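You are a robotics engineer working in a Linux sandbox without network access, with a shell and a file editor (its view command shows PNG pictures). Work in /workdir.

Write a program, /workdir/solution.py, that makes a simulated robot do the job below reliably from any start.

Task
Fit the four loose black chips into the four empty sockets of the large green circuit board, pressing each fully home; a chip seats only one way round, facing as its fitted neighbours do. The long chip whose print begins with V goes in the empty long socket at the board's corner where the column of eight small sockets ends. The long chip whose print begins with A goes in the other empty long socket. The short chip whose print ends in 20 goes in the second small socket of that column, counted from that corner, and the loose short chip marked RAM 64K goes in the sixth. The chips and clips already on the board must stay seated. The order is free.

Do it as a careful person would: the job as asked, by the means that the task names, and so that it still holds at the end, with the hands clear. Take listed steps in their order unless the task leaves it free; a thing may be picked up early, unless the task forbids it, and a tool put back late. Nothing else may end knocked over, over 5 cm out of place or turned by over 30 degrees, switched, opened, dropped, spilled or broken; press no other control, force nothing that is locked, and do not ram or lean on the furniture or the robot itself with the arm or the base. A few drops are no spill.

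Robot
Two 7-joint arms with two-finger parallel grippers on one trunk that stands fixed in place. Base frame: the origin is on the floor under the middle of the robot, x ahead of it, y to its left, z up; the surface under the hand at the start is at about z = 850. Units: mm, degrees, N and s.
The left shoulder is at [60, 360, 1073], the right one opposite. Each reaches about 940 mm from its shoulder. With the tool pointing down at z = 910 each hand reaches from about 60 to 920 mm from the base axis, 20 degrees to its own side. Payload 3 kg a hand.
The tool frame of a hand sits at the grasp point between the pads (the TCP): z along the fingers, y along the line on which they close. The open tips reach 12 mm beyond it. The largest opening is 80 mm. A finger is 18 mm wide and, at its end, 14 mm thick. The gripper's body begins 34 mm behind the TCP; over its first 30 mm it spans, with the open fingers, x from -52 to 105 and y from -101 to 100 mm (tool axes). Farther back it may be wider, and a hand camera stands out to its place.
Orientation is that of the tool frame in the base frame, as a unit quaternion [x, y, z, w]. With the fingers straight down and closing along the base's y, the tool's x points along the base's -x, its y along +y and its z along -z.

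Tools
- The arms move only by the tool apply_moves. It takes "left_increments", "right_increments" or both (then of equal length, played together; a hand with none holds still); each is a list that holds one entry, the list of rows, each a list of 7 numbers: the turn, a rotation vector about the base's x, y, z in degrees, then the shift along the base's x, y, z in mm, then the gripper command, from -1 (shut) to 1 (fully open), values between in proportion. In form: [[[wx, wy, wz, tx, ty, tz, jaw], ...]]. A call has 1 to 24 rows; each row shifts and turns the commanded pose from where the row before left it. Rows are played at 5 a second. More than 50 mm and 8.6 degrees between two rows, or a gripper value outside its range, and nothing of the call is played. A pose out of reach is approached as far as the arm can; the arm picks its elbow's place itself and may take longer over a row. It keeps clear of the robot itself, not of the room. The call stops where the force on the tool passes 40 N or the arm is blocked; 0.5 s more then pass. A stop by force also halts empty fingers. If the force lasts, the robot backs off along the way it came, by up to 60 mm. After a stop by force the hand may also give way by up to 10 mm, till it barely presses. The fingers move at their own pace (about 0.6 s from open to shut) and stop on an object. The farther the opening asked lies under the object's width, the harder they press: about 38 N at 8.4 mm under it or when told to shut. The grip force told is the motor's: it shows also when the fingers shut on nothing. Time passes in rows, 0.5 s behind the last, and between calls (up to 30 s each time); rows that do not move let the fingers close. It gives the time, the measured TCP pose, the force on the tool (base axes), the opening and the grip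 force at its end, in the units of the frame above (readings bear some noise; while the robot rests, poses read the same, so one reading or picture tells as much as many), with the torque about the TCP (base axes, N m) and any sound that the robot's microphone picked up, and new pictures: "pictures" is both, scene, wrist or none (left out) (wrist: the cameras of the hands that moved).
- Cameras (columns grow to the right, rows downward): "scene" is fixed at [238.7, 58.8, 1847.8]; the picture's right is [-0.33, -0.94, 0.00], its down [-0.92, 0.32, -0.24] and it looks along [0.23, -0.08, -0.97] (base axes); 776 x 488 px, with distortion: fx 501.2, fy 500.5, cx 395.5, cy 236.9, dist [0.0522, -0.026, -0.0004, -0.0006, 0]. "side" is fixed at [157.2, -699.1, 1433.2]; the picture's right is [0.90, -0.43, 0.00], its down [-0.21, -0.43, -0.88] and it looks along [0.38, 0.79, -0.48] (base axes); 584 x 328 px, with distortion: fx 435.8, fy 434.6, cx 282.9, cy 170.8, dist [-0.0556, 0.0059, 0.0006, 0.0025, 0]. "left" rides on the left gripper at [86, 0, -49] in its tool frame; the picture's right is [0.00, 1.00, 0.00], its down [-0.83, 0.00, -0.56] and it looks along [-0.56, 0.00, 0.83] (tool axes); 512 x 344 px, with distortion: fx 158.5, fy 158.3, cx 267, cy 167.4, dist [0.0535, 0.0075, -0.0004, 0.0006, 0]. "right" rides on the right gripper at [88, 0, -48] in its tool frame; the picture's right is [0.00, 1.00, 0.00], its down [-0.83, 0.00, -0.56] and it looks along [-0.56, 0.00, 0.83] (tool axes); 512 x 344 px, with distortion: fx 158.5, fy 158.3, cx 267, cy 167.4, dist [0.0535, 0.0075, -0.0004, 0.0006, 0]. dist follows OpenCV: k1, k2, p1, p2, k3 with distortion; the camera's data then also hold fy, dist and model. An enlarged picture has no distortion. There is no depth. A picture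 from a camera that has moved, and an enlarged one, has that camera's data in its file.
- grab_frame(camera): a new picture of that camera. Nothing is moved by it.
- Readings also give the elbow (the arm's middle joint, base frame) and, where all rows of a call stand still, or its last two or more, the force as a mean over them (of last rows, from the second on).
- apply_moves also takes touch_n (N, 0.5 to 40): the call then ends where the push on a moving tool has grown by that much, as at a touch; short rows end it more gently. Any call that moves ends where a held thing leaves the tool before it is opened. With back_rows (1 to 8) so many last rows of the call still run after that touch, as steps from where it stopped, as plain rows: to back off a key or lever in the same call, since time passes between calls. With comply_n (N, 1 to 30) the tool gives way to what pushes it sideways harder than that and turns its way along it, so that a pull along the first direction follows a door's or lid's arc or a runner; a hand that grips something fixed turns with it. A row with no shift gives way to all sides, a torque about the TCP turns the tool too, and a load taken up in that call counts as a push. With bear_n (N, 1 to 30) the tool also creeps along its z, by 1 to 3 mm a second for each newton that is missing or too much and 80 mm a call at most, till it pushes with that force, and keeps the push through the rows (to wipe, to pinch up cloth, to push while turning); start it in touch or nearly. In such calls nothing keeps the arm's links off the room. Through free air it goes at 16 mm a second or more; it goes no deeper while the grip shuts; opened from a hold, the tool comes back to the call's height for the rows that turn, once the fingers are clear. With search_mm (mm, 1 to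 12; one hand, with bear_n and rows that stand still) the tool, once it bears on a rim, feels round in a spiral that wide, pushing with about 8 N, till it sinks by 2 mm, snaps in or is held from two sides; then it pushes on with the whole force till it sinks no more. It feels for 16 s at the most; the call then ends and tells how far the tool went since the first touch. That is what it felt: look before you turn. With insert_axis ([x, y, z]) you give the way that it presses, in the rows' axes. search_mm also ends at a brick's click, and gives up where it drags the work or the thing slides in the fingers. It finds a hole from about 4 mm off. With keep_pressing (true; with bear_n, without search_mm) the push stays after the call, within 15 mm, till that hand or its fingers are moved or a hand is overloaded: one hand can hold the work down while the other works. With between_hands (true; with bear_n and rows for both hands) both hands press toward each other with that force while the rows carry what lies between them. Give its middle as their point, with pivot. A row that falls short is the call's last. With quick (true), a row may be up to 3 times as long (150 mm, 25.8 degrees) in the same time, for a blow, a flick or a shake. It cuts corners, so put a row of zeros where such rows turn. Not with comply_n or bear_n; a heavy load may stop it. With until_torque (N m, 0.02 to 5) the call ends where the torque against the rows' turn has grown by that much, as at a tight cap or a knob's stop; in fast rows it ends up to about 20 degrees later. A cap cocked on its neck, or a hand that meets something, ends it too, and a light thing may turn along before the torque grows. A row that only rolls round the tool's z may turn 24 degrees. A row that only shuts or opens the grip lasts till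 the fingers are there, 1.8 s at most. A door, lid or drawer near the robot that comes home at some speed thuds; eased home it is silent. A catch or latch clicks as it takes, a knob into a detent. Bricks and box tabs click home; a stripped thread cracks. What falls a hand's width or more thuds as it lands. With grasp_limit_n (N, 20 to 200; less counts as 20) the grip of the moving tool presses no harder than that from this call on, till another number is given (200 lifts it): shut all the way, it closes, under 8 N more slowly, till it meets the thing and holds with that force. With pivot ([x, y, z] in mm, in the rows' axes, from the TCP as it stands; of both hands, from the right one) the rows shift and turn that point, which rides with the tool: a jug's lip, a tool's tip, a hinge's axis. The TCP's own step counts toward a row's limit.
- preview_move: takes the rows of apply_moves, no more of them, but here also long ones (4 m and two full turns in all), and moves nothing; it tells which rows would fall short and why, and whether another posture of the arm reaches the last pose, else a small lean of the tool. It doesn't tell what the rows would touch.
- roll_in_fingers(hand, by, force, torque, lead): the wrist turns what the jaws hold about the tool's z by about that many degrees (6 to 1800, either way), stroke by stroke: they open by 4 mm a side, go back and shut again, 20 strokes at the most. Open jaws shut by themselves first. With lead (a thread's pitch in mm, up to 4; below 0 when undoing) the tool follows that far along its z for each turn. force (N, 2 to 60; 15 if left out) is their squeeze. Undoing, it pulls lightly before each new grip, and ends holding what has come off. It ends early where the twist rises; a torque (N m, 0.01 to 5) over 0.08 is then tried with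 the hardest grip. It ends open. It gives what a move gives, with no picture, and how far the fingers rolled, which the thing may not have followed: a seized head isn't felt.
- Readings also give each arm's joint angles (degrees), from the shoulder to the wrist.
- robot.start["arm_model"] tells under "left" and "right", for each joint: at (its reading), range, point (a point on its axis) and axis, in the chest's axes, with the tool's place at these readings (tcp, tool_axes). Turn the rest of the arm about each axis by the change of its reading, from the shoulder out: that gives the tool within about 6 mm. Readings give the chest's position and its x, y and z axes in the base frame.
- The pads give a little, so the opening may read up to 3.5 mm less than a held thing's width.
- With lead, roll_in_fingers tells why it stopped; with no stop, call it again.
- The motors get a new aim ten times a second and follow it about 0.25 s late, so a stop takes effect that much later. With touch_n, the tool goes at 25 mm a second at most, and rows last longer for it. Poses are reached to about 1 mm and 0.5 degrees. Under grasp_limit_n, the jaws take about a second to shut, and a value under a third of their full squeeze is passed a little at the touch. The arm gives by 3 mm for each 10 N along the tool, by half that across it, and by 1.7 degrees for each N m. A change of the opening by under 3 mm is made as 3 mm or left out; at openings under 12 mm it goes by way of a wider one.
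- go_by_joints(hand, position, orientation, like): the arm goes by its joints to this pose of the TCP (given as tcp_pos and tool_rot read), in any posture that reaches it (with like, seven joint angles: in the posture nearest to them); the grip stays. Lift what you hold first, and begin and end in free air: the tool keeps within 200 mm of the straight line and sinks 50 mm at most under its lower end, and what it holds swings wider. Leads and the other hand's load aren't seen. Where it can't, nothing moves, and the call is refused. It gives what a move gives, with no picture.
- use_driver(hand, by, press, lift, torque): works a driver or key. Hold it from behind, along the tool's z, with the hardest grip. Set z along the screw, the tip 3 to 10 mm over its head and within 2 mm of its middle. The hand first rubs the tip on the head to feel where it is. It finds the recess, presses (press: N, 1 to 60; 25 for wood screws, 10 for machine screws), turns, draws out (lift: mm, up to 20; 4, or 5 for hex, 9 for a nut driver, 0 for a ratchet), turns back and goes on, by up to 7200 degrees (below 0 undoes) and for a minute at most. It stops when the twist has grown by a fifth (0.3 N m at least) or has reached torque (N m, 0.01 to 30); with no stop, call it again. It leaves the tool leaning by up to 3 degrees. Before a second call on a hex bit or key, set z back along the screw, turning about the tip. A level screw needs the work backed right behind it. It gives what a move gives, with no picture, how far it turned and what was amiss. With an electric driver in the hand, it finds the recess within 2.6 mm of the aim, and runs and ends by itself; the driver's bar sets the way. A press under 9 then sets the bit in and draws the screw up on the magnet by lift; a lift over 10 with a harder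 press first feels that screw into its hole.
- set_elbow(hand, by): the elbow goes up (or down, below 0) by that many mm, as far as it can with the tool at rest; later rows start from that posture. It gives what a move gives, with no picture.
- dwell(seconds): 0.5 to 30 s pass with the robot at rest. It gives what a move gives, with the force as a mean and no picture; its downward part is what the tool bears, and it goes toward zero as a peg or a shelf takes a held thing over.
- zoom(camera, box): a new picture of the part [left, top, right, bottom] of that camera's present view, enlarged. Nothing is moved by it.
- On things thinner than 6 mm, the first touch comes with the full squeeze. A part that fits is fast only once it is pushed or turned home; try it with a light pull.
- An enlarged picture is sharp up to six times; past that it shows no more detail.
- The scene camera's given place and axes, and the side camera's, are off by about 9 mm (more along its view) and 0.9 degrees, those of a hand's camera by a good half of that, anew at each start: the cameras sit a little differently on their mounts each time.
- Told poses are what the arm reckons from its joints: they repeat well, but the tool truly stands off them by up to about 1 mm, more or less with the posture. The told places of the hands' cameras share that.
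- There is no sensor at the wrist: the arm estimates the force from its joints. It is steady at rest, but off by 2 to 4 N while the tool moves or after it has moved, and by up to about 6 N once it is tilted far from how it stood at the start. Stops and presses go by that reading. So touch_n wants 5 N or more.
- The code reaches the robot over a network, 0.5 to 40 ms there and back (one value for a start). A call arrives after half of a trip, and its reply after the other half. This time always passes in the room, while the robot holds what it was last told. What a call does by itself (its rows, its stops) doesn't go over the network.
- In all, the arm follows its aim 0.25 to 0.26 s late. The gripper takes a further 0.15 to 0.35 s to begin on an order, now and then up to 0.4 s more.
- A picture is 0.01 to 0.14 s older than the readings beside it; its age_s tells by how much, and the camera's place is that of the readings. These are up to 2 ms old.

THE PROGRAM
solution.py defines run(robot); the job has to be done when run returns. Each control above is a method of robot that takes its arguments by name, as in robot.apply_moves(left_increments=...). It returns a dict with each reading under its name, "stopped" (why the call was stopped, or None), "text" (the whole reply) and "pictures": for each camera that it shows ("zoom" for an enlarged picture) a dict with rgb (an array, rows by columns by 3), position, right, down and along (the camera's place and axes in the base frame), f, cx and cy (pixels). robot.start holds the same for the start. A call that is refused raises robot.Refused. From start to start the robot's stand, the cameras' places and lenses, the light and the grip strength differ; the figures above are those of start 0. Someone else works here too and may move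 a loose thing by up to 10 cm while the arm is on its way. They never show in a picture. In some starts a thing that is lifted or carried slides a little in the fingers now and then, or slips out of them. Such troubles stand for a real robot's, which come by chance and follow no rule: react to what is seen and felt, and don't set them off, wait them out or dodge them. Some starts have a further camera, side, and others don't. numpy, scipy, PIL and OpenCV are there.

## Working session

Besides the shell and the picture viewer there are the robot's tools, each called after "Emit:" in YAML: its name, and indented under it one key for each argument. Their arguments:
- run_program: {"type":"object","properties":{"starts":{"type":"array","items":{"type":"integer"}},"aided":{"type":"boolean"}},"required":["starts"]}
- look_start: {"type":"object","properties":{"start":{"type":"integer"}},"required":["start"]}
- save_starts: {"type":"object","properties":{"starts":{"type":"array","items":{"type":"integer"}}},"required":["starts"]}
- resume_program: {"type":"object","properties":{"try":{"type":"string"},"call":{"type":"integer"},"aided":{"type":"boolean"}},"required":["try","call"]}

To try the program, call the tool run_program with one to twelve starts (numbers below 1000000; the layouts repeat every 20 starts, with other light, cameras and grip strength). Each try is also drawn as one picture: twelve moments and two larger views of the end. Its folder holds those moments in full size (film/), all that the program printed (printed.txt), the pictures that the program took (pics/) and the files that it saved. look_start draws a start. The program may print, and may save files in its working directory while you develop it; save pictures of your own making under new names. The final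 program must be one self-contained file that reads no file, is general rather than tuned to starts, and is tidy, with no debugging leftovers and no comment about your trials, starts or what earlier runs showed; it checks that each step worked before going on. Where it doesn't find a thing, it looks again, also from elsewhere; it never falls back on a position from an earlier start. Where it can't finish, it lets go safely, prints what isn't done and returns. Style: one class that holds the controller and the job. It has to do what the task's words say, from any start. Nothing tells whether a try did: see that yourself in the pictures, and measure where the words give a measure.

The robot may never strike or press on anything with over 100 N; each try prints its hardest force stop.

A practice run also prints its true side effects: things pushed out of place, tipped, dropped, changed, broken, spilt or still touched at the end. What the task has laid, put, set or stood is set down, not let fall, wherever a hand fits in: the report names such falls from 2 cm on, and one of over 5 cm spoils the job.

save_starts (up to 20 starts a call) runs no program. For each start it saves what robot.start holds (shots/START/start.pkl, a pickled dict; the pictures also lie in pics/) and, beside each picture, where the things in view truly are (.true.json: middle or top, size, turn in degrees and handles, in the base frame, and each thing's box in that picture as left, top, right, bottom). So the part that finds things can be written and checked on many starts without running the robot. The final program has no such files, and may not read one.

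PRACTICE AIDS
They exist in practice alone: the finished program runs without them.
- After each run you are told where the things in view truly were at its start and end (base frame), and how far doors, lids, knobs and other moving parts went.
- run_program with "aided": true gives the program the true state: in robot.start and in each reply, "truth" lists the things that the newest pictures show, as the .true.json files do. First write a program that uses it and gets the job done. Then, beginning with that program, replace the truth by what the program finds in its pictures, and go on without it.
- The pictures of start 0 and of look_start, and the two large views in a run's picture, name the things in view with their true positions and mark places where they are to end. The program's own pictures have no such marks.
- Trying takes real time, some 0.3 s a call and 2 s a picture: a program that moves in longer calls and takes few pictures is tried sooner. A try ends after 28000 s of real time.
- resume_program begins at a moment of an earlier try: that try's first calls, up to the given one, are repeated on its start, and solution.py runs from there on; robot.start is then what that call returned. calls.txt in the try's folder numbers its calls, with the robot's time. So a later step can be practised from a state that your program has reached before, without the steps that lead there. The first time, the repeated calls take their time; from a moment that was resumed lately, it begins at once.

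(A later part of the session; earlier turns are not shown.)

```bash
cd /workdir; ls; ls dev; wc -l dev/core.py dev/job.py; cat dev/job.py
```

```text
dev
pics
runs
shots
solution.py
start0
view
base.py
build.sh
core.py
core_old.py
core_v1.py
core_v2.py
d14.py
holds.py
job.py
job_v1.py
job_v2.py
lk.pkl
lk.py
log.py
marg.py
mk_mount.py
mont.py
off.py
pg.py
pp.py
rel.py
resume.py
sum.sh
sum2.sh
sum3.sh
sum4.sh
sv.py
sweep.py
vis.py
x1.py
x10.py
x11.py
x2.py
x3.py
x4.py
x5.py
x6.py
x7.py
x8.py
x9.py
  518 dev/core.py
  586 dev/job.py
 1104 total

    # ---------------------------------------------------------------- measuring

    def calibrate(self):
        """Correct the camera's place on the hand by where it sees the finger pads; tell whether they were clear."""
        for doubt, step in ((18, 0.4), (1, 0.2)):
            view = self.look(self.tool() @ pose((PAD_FACE, 0, 0)), (0, 24 + doubt, 10))
            model = self.pad_model(view.width)
            pads = self.align(view, model, [view.tool], self.ray_shifts(view, view.tool, doubt, doubt, step))
            pads, quality = self.refine(view, model, pads, (9, 9, 9, 0.3, 0.01, 0.3))
            if quality < 0.6:
                return False
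            self.mount[self.hand] = inv(pads) @ view.camera
        return True

    def stance(self, frame, across):
        """The level frame at a chip or socket that heads the easier of the two ways in which the hand can grip."""
        return pose(frame[:3, 3], self.wrist_yaw(yaw_of(frame) + (0 if across else 90), 180))

    def hover(self, stance, behind):
        """Bring the hand's camera close over a frame and that far behind it."""
        self.travel(stance @ pose((-behind, 0, 112) - (DOWN @ self.mount[self.hand])[:3, 3]) @ DOWN)

    def fit(self, view, thing, guess):
        """The pose of a chip or empty socket near a guess, and the share of its edges that agree with the picture."""
        kind = thing.kind
        model = self.socket_model(kind) if thing.empty else self.chip_model(kind)
        play = (2, 2, 2, 0.3, 0.3, 2) if thing.empty else (2, 2, 2, 2, 2, 2)
        frames = [guess @ pose(yaw=yaw) for yaw in spread(72, 12) / kind.length]
        frame = self.align(view, model, frames, self.ray_shifts(view, guess, 1.25, 3.75, 0.25))
        frame = self.refine(view, model, frame, play)[0]
        frame = self.align(view, model, [frame], np.outer(spread(kind.length / 2, PITCH), frame[:3, 0]))
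        return self.refine(view, model, frame, play)

    def locate(self, thing, doubt=0):
        """Measure a chip or empty socket within doubt mm of its supposed place; give the picture if it is there."""
        kind, sink = thing.kind, 0 if thing.empty else thing.kind.shoulder
        view = self.look(thing.pose, (kind.length + doubt + 2, kind.span + doubt + 2, 4))
        guesses = [thing.pose]
        if doubt:
            planes = [level(thing.pose) @ pose((0, 0, -sink), yaw) for yaw in spread(8, 2)]
            finds = self.pin_rows(view, planes, kind.length + doubt + 6, [kind])
            guesses += [raised(find.pose, sink) for find in finds if apart(find.pose, thing.pose) < doubt][:2]
        frame, quality = max((self.fit(view, thing, guess) for guess in guesses), key=lambda entry: entry[1])
        if quality < 0.6:
            return None
        thing.pose = frame
        return view

    def support(self, view, model, frame):
        """How many more of a model's edges agree with a picture than would by chance."""
        frame = self.align(view, model, [frame], self.ray_shifts(view, frame, 1.5, 1.5, 0.25))
        frame, quality = self.refine(view, model, frame, (1, 1, 1, 2, 1, 1))
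        return (quality - 0.4) * len(self.visible(view, model, frame).edges)

    def single_rows(self, view, kind, patch):
        """The clearest single rows of pins at a patch, level or sloping."""
        step, rows = 25 / kind.length, []
        for slope in spread(28, 4):
            planes = [patch @ pose((0, 0, rise), yaw) @ leaned(slope)
                      for rise, yaw in grid(spread(12, 2), spread(12 * step, step))]
            rows += [row for row in self.pin_rows(view, planes, kind.length + 14, [kind], paired=False)
                     if apart(row.pose, patch) < kind.span + 10]
        return sorted(rows, key=lambda row: tilt_of(row.pose) / 1000 - row.score)[:6 if kind is LONG else 16]

    def possible_poses(self, kind, patch, standpoints):
        """The poses, likeliest first, in which a chip may lie at a patch: upright, tilted, on its side or its back."""
        model, views, fits = self.chip_model(kind), [], []
        for behind in standpoints:
            self.hover(self.stance(patch, False), behind)
            views.append(self.look(patch, (kind.length + 8, kind.span + 10, 6)))
        attitudes = np.array_split(np.arange(-30, 211, 3 if kind is LONG else 5), 3)
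        for row, rolls in product(self.single_rows(views[0], kind, patch), attitudes):
            frames = [row.pose @ pose(yaw=yaw) @ leaned(slope) @ rolled(roll) @ pose((0, -kind.span, 2))
                      for yaw, slope, roll in grid((0, 180), spread(2, 2), rolls)]
            guess = self.align(views[0], model, frames, self.ray_shifts(views[0], row.pose, 2.4, 4.8, 0.4))
            frame, quality = self.fit(views[0], row, guess)
            if quality > 0.5 and transform(frame, solid(kind))[:, 2].min() > BENCH - 4:
                support = [self.support(view, model, frame) / kind.pins for view in views]
                if min(support) > 0.3 and sum(support) > 3.5:
                    fits.append((sum(support), frame))
        poses = []
        for _, frame in sorted(fits, key=lambda entry: -entry[0]):
            if all(apart(frame, other) > 3 or abs(tilt_of(frame) - tilt_of(other)) > 30 for other in poses):
                poses.append(frame)
        return poses

    def examine(self, chip):
        """Look at an upright chip from close above to measure it and see how it faces; tell if that worked."""
        for behind in (20, 45):
            self.hover(self.stance(chip.pose, chip.kind.across), behind)
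            seen = SimpleNamespace(**vars(chip))
            view = self.locate(seen, 6)
            sign = self.notch_sign(view, seen.kind, seen.pose) if view else 0
            if abs(sign) > 0.3:
                chip.pose = seen.pose @ pose(yaw=0 if sign > 0 else 180)
                return True
        return False

    def identify(self, chip):
        """Examine a loose chip and hand it to the task that names its print; tell whether the print was clear."""
        if not self.examine(chip) or self.is_known(chip):
            return False
        lines = self.print_lines(chip)
        (other, _), (best, mark) = sorted((self.likeness(lines, mark, at_end), mark)
                                          for mark, (kind, at_end) in MARKS.items() if kind is chip.kind)
        if best < max(0.45, other + 0.1):
            return False
        self.tasks[mark].chip = chip
        return True

    def measure_hold(self, chip):
        """Measure how a chip sits in the fingers; tell whether that is deep and straight enough to fit it."""
        kind, model, tool = chip.kind, self.chip_model(chip.kind), self.tool()
        view = self.look(raised(tool @ chip.hold, -4), (kind.length + 3, kind.span + 3, 7))
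        middle = pose(chip.hold[:3, 3])
        frames = [tool @ middle @ leaned(lean) @ inv(middle) @ chip.hold
                  for lean in spread(6, 0.5 if kind is LONG else 1.5)]
        shifts = grid(spread(1.2, 0.2), spread(0.8, 0.2), np.arange(-2, 5, 0.2)) @ tool[:3, :3].T
        fits = [self.refine(view, model, self.align(view, model, part, shifts), (2, 2, 2, 3, 3, 1))
                for part in np.array_split(frames, 3)]
        frame, quality = max(fits, key=lambda entry: entry[1])
        if quality < 0.5:
            return False
        chip.hold = inv(tool) @ frame
        return chip.hold[2, 3] < TIP - 1 and tilt_of(frame) < 5

    # ---------------------------------------------------------------- the board

    def green_outline(self, view):
        """The frame and the half sizes of the largest green thing in a picture, if that is large enough."""
        green = (self.greenness(cv2.GaussianBlur(view.rgb, (0, 0), 1.5)) > 0.12).astype(np.uint8)
        gap = int(16 * view.f / (view.camera[2, 3] - BOARD)) | 1
        green = cv2.morphologyEx(green, cv2.MORPH_CLOSE, np.ones((gap, gap)))
        patches = cv2.findContours(green, cv2.RETR_EXTERNAL, cv2.CHAIN_APPROX_SIMPLE)[0]
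        if not patches:
            return None
        flat = (max(patches, key=cv2.contourArea)[:, 0] - view.centre) / view.f
        rays = flat @ view.camera[:3, :2].T + view.camera[:3, 2]
        points = view.camera[:2, 3] + rays[:, :2] * (BOARD - view.camera[2, 3]) / rays[:, 2:]
        middle, size, yaw = cv2.minAreaRect(points.astype(np.float32))
        if min(size) < 120:
            return None
        return SimpleNamespace(pose=pose((*middle, BOARD), yaw), half=np.array(size) / 2)

    def scan_area(self, area):
        """Scan an area, each time from the same place; the first scan is kept to be compared with later ones."""
        self.choose_hand(area.pose)
        self.travel(area.pose @ pose((30 + area.aside[0], area.aside[1], 230)) @ leaned(15) @ DOWN)
        view = self.scan(area.pose[:3, 3], area.reach)
        area.first = area.first or view
        return view

    def bench_areas(self):
        """Areas that cover the bench within reach twice over, starting with the one in front of the board."""
        front = self.board.pose[0, 3] - abs(self.board.pose[0, :2]) @ self.board.half - 160
        steps = sorted((step for step in grid(spread(4, 1), spread(2, 1)) if step.sum() % 2 == 0), key=norm)
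        return [SimpleNamespace(pose=pose((x, y, BENCH + 6)), reach=np.array([135, 198]), aside=(0, 0), first=None)
                for x, y in np.array(steps) * (100, 165) + (front, 0) if 200 < x < 780]

    @staticmethod
    def find_column(parts):
        """The eight small sockets, filled or not, that stand side by side at even steps."""
        short = [part for part in parts if part.kind is SHORT and part.score > 0.6]
        places = np.array([part.pose[:2, 3] for part in short])
        best, column = 6.4, None
        for first, last in combinations(short, 2):
            along, across = abs((inv(first.pose) @ last.pose)[:2, 3])
            if along < 10 and 10.5 < across / 7 < 16:
                gaps = np.linspace(first.pose[:2, 3], last.pose[:2, 3], 8)[:, None] - places
                gaps = norm(gaps @ first.pose[:2, :2] / (7, 3.5), axis=2)
                members = [short[index] for index in gaps.argmin(1)]
                score = sum(member.score for member in members)
                if gaps.min(1).max() < 1 and score > best:
                    best, column = score, members
        return column

    @staticmethod
    def name_sockets(column, long):
        """For each mark its socket, with the nearest fitted chips of its kind."""
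        _, corner, way = min((apart(part.pose, column[::way][0].pose), index, way)
                             for index, part in enumerate(long) for way in (1, -1))
        others = [part for part in long if part.empty and part is not long[corner]]
        sockets = dict(zip(MARKS, [long[corner], column[::way][1], column[::way][5], *others]))
        for socket in sockets.values():
            fitted = [part for part in (long if socket.kind is LONG else column)
                      if all(part is not other for other in sockets.values())]
            socket.neighbours = sorted(fitted, key=lambda part: apart(part.pose, socket.pose))[:3]
        return sockets

    def survey_board(self):
        """Find the board and the sockets still to be filled; tell whether that worked."""
        for camera, aside in (("scene", (0, 0)), ("scene", (-25, 50)), ("left", (15, -50)), ("right", (-50, 0))):
            self.park()
            picture = self.robot.grab_frame(camera=camera)["pictures"][camera]
            rough = self.green_outline(self.make_view(picture, self.camera_pose(picture)))
            if not rough:
                continue
            area = SimpleNamespace(pose=pose(rough.pose[:3, 3]), reach=abs(rough.pose[:2, :2]) @ rough.half + 60,
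                                   aside=aside, first=None)
            view = self.scan_area(area)
            board = self.green_outline(view) or rough
            planes = [board.pose @ pose(yaw=yaw) for yaw in grid(spread(5, 1), (0, 90)).sum(1)]
            parts = self.pin_rows(view, planes, board.half.max() + 20)
            column, long = self.find_column(parts), [part for part in parts if part.kind is LONG and part.score > 0.75]
            sockets = self.name_sockets(column, long) if column and long else {}
            if all(task.mark in sockets for task in self.open_tasks()):
                self.board, board.parts = board, column + long
                self.areas = [area, *self.bench_areas()]
                for task in self.open_tasks():
                    task.socket = sockets[task.mark]
                    task.socket.empty, task.socket.faced = True, False
                return True
        return False

    def follow_board(self, part, before):
        """Shift the board and its other parts by as much as a part was found to lie off its supposed place."""
        shift = pose((*(part.pose - before)[:2, 3], 0))
        for other in (self.board, *self.board.parts):
            if other is not part:
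                other.pose = shift @ other.pose

    def measure_socket(self, socket):
        """Measure an empty socket and find how it faces; tell whether that worked."""
        self.choose_hand(socket.pose)
        before = socket.pose
        for place in ((30, 0, 48), (50, 0, 65)):
            self.travel(self.stance(before, socket.kind.across) @ pose(place) @ DOWN)
            if self.locate(socket, 6):
                socket.pose = level(socket.pose)
                self.follow_board(socket, before)
                socket.faced = socket.faced or self.face_socket(socket)
                return socket.faced
        return False

    def face_socket(self, socket):
        """Turn a socket's frame to face as most of its fitted neighbours do; tell whether they showed a way."""
        votes = 0
        for neighbour in socket.neighbours:
            if abs(votes) < 2 and self.examine(neighbour):
                votes += np.sign(neighbour.pose[:3, 0] @ socket.pose[:3, 0])
        socket.pose = socket.pose @ pose(yaw=180 if votes < 0 else 0)
        return votes != 0

    def on_board(self, frame, margin=12):
        return (abs((inv(self.board.pose) @ frame)[:2, 3]) < self.board.half + margin).all()

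    def in_the_open(self, frame):
        """Whether a place is so far from the board that the hand can lean there as it likes."""
        return not self.on_board(frame, 110)

    def way_off_board(self, frame):
        """The direction from a place on the board to its nearest edge, and how far it is till clear of that edge."""
        place = (inv(self.board.pose) @ frame)[:2, 3]
< truncated lines 307-346 >
... where it may have fallen."""
        view = self.scan_area(area)
        finds = self.pin_rows(view, [area.pose @ pose(yaw=yaw) for yaw in range(0, 180, 2)], norm(area.reach))
        finds = [find for find in finds if find.score > 0.6 and not (find.empty or self.on_board(find.pose))][:8]
        for find in finds:
            if not self.is_known(find) and any(one.kind is find.kind and not one.chip for one in self.open_tasks()):
                self.identify(find)
        if task.chip or task.last_place is None:
            return
        patches = sorted(self.new_patches(area, view, task.kind), key=lambda patch: apart(patch, task.last_place))
        patches += [find.pose for find in finds if find.kind is task.kind and not self.is_known(find)]
        for patch in patches + [task.last_place]:
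            if not task.chip and apart(patch, task.last_place) < 150 and all(apart(patch, at) > 3 for at in inspected):
                inspected.append(patch)
                self.inspect(task, patch)

    def find_chip(self, task):
        """Look for a task's chip where it was last, then in areas farther and farther off; tell whether it is found."""
        place, inspected = self.areas[1].pose if task.last_place is None else task.last_place, []

        def remoteness(area):
            return norm(np.maximum(abs(place - area.pose)[:2, 3] - area.reach + 50, 0)) + (0 if area.first else 100)

        for area in sorted(self.areas, key=remoteness):
            if not task.chip:
                self.search_area(task, area, inspected)
        return task.chip is not None

    # ---------------------------------------------------------------- handling

    @staticmethod
    def rate_grip(grip, faces, obstacles):
        """How well the pads cover two faces of a chip, and how well the fingers keep off the points around it."""
        faces = [transform(inv(grip), face) for face in faces]
        cover = min(((abs(face[:, 0]) < PAD_FACE) & (face[:, 2] < TIP - 0.7)).sum() for face in faces) / 2
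        half = abs(faces[0][:, 1]).max()
        x, y, z = transform(inv(grip), obstacles).T
        gap = np.max([abs(x) - PAD_FACE, z - TIP, half - 1.5 - abs(y), abs(y) - half - 18], axis=0).min(initial=1.5)
        return min(cover, 20) + 6 * gap if gap > 0.3 and cover > 3 else -np.inf

    def plan_grip(self, task):
        """The best tool pose to grip a chip, with whether it grips across and whether other chips leave room for it.

        Over the board the hand leans outward, away from the tall parts. On the open bench it leans against the roll
        of a tumbled chip, which can then be laid down more nearly upright.
        """
        chip, kind, options = task.chip, task.kind, []
        near = [other for other in self.known_chips()
                if other is not chip and apart(other.pose, chip.pose) < kind.length + other.kind.length + 15]
        for other in near:
            self.locate(other, 4)
        obstacles = np.vstack([np.empty((0, 3))] + [transform(other.pose, solid(other.kind)) for other in near])
        failed = [(grip.across, grip.lean) for grip in task.failed_grips if apart(grip.chip, chip.pose) < 6]
        points = solid(kind)
        body = transform(chip.pose, points)
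        middle, floor, leans = pose(body.mean(0)), body[:, 2].min(), (0,)
        if self.on_board(chip.pose):
            middle = middle @ offset([0, 0, 0, *5 * np.cross((0, 0, 1), self.way_off_board(chip.pose)[0])])
            floor, leans = max(floor, BOARD - 5), spread(16, 8)
        elif tilt_of(chip.pose) > 45 and self.in_the_open(chip.pose):
            leans = (np.clip(-righting(inv(self.stance(chip.pose, False)) @ chip.pose), -20, 35),)
        for across in (False, True) if tilt_of(chip.pose) < 25 else (False,):
            axis = points[:, int(across)]
            faces = body[axis == axis.min()], body[axis == axis.max()]
            heading = middle @ pose(yaw=yaw_of(self.stance(chip.pose, across)))
            for lean, slide, rise in product(leans, spread(kind.length + 4, 1), (0, -1.5, 1, 2)):
                grip = heading @ pose((slide, 0, 0)) @ leaned(lean) @ pose((0, 0, TIP)) @ DOWN
                depth = max(middle[2, 3] + kind.height / 2 - kind.grip + rise, floor + 1.5)
                grip = raised(grip, depth - transform(grip, PROFILE)[:, 2].min())
                cost = (0.1 * abs(lean) + 0.2 * abs(slide) + abs(rise) + 3 * (across != kind.across)
                        + 10 * failed.count((across, lean)))
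                options.append((self.rate_grip(grip, faces, obstacles) - cost, grip, across, lean))
        score, grip, across, lean = max(options, key=lambda option: option[0])
        return SimpleNamespace(pose=grip, across=across, lean=lean, chip=chip.pose, room=score > -np.inf)

    def comes_free(self):
        """Lift what is gripped a little, and tell whether the board and its chips stayed behind; else put it back."""
        start, reach = self.tool(), (25, 40, 0)
        floor = pose((*transform(start, (10, 0, TIP))[:2], BOARD - 3), yaw_of(start))
        before = self.look(floor, reach)
        self.move(raised(start, 5), step=2)
        after = self.look(floor, reach)
        patterns = [self.detail(self.plan_view(view, view.smooth, plane, reach, 0.5)).ravel()
                    for view, plane in ((before, floor), (after, floor), (after, after.tool @ inv(start) @ floor))]
        _, stayed, followed = np.corrcoef(patterns)[0]
        if self.snaps < 0 or followed > stayed + 0.35:
            self.lower(raised(start, -20), force=PRESS_FORCE if self.snaps < 0 else TOUCH_FORCE)
            return False
        return True

    def pick(self, chip, grip):
        """Grip a chip and lift it, unless the grip makes it snap into its socket; tell whether it is held."""
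        size, tight = 2 * (chip.kind.contacts if grip.across else chip.kind.length), self.on_board(chip.pose)
        self.opening = size + (8 if tight else 14)
        self.travel(raised(grip.pose, 14))
        self.lower(grip.pose, step=2.5)
        if not tight and tilt_of(chip.pose) < 12:
            self.locate(chip)
        chip.hold = inv(self.tool()) @ chip.pose
        chip.hold[1, 3] -= transform(chip.hold, (0, 0, -chip.kind.height / 2))[1]
        if norm((self.tool() - grip.pose)[:3, 3]) > 3:
            return False
        self.set_jaws(0)
        if abs(self.width() - size) > 3.5 or self.snaps > 0 or tight and not self.comes_free():
            self.let_go()
            return False
        return self.carry(chip, self.tool(), step=8)

    @staticmethod
    def at_height(chip, tool, height):
        """The tool pose, raised or lowered till the lowest point of the hand and its chip is at a height."""
        points = np.vstack([PROFILE, transform(chip.hold, solid(chip.kind))])
        return raised(tool, height - transform(tool, points)[:, 2].min())

    def carry(self, chip, *goals, step=18):
        """Take the held chip through tool poses, just over the parts on the board; tell whether it is still held."""
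        self.move(*[self.at_height(chip, goal, BOARD + 9) for goal in goals], step=step, rest=2)
        return self.holding()

    def let_go(self):
        self.set_jaws(self.width() + 5)
        self.move(raised(self.tool(), 20), step=8, rest=0)

    def lay_down(self, task):
        """Set the held chip on a free place, as nearly upright and facing like its socket as the hand allows."""
        chip = task.chip
        attitude = leaned(np.clip(righting(DOWN @ chip.hold), -20, 55)) @ DOWN
        yaw = self.wrist_yaw(yaw_of(task.socket.pose) - yaw_of(attitude @ chip.hold))
        way = [pose(self.free_place[:3, 3], yaw) @ attitude]
        if self.on_board(self.tool()):
            outward, gap = self.way_off_board(self.tool())
            way.insert(0, pose(outward * gap) @ self.tool())
        if self.carry(chip, *way):
            self.lower(self.at_height(chip, way[-1], BENCH - 3), step=1.5)
            self.let_go()

    def set_on_socket(self, task):
        """Bring the held chip in from the nearest edge of the board and set it on its socket; tell if it is there."""
        chip, socket = task.chip, task.socket
        if not self.measure_hold(chip):
            return False
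        goal = socket.pose @ inv(chip.hold)
        if abs(wrap(yaw_of(goal @ DOWN) - yaw_of(self.stance(socket.pose, task.kind.across)))) > 45:
            return False
        outward, gap = self.way_off_board(socket.pose)
        entry = pose(outward * gap) @ goal
        abreast = pose(outward * max((entry - self.tool())[:3, 3] @ outward, 0)) @ self.tool()
        if not (self.carry(chip, abreast, entry) and self.measure_hold(chip)):
            return False
        seen = SimpleNamespace(**vars(socket))
        if not self.locate(seen):
            return False
        if apart(seen.pose, socket.pose) > PITCH / 2:
            socket.pose = level(seen.pose)
        goal = socket.pose @ inv(chip.hold)
        goal[2, 3] = socket.pose[2, 3] + task.kind.room + TIP
        if not self.carry(chip, goal):
            return False
        self.move(raised(goal, 4), step=3)
        self.lower(goal)
        self.let_go()
        chip.pose = raised(socket.pose, SEATED)
        return True

    def bring(self, task, grip, direct):
        """Pick a chip up and set it on its socket, or else on a free place, where it has to be found again."""
        chip = task.chip
        if self.pick(chip, grip):
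            task.failed_grips = []
            if self.free_place is None or direct and grip.across == task.kind.across and self.in_the_open(chip.pose):
                self.free_place = chip.pose
            if direct and self.set_on_socket(task):
                self.examine(chip)
                return
            if self.holding():
                self.lay_down(task)
        else:
            task.failed_grips.append(grip)
        if self.snaps <= 0 or not self.examine(chip):
            self.lose(task, self.tool() @ chip.hold)

    @staticmethod
    def in_socket(task, slack=1):
        """Whether the chip stands in its socket the right way round, and truly enough to be eased home."""
        error = inv(raised(task.socket.pose, SEATED)) @ task.chip.pose
        return max(norm(error[:2, 3]) / 4, abs(error[2, 3]) / 2, norm(turn_of(error)) / task.kind.askew) < slack

    def press(self, task):
        """Press the chip home with an edge of the shut fingers, which spares its neighbours; tell if it snapped in.

        A chip that stands off the middle of its socket is first stroked lightly toward it.
        """
        self.opening = 0
        heading = yaw_of(self.stance(task.socket.pose, task.kind.across))
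        miss = (task.socket.pose - task.chip.pose)[:3, 3] * (1, 1, 0)
        stroke = 4 * miss / norm(miss) if norm(miss) > 2 else np.zeros(3)
        for along in (0, 0.4, -0.4):
            middle = transform(task.chip.pose, (along * task.kind.length, 0, 0))
            edge = pose(middle - stroke / 2, heading) @ leaned(7) @ pose((-PAD_FACE, 0, TIP)) @ DOWN
            self.move(raised(edge, 25), raised(edge, 8))
            self.lower(raised(edge, -4))
            if abs(self.tool()[2, 3] - edge[2, 3]) < 2.5:
                if stroke.any():
                    self.move(raised(self.tool(), -1.8), raised(pose(stroke) @ self.tool(), -1.8), step=1)
                self.lower(raised(self.tool(), -20), force=PRESS_FORCE)
            self.move(raised(self.tool(), 20), step=8, rest=0)
            if self.snaps > 0:
                return True
        return False

    # ---------------------------------------------------------------- the job

    def prepare(self, task):
        """Measure the socket, then make sure that the chip still lies where it did; tell whether both are there."""
        if not (self.measure_socket(task.socket) or self.survey_board() and self.measure_socket(task.socket)):
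            return False
        chip = task.chip
        self.lose(task, chip.pose)
        self.identify(chip)
        return task.chip is not None

    def seat(self, task):
        """Press a chip home and look at how it sits; if it did not go in, see whether the board has shifted."""
        snapped, seen = self.press(task), self.examine(task.chip)
        if snapped and self.in_socket(task, 2):
            task.done, task.socket.empty, task.socket.pose = True, False, task.chip.pose
            return
        task.failed_presses += 1
        neighbour = task.socket.neighbours[0]
        before = neighbour.pose
        if self.examine(neighbour):
            self.follow_board(neighbour, before)
        if not seen:
            self.lose(task, task.chip.pose)

    def attempt(self, task):
        """Bring a chip one step on: to where it can be gripped better, onto its socket, or home."""
        self.snaps = max(self.snaps, 0) if self.in_socket(task, 2) else 0
        if self.snaps or self.in_socket(task) and task.failed_presses < 2:
            self.seat(task)
            return
        direct = tilt_of(task.chip.pose) < 12 and not self.on_board(task.chip.pose)
        if direct and not self.prepare(task):
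            return
        grip, task.failed_presses = self.plan_grip(task), 0
        if grip.room:
            self.bring(task, grip, direct)
            return
        task.failed_grips.append(grip)
        if self.in_socket(task, 2):
            self.seat(task)
        else:
            self.lose(task, task.chip.pose)

    def work_on(self, task):
        """Go on with a chip till it is seated, can't be found or won't go in."""
        self.snaps = 0
        for _ in range(14):
            if task.done or len(task.failed_grips) > 4 or not (task.chip or self.find_chip(task)):
                return
            self.attempt(task)

    def withdraw(self):
        """Set down whatever the hand still holds, and take the hand clear of the bench."""
        if self.holding():
            self.lower(raised(self.tool(), -40), step=1.5)
            self.let_go()
        self.park()

    def run(self):
        """Calibrate both hands, survey the board, and go through the chips twice, the second time for any left over."""
        try:
            for self.hand in SIDE:
                self.opening = 20
                for yaw in (0, 40, -40):
                    self.park(yaw)
                    if self.calibrate():
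                        break
            if self.survey_board():
                for task in self.open_tasks() * 2:
                    self.work_on(task)
                    if task.chip:
                        self.lose(task, task.chip.pose)
        except self.robot.Refused as refusal:
            print(f"Stopped, because the robot refused a call: {refusal}")
        with suppress(self.robot.Refused):
            self.withdraw()
        for task in self.open_tasks():
            print(f'Not done: the chip marked "{task.mark}" is not seated in its socket.')


def run(robot):
    ChipFitter(robot).run()
```

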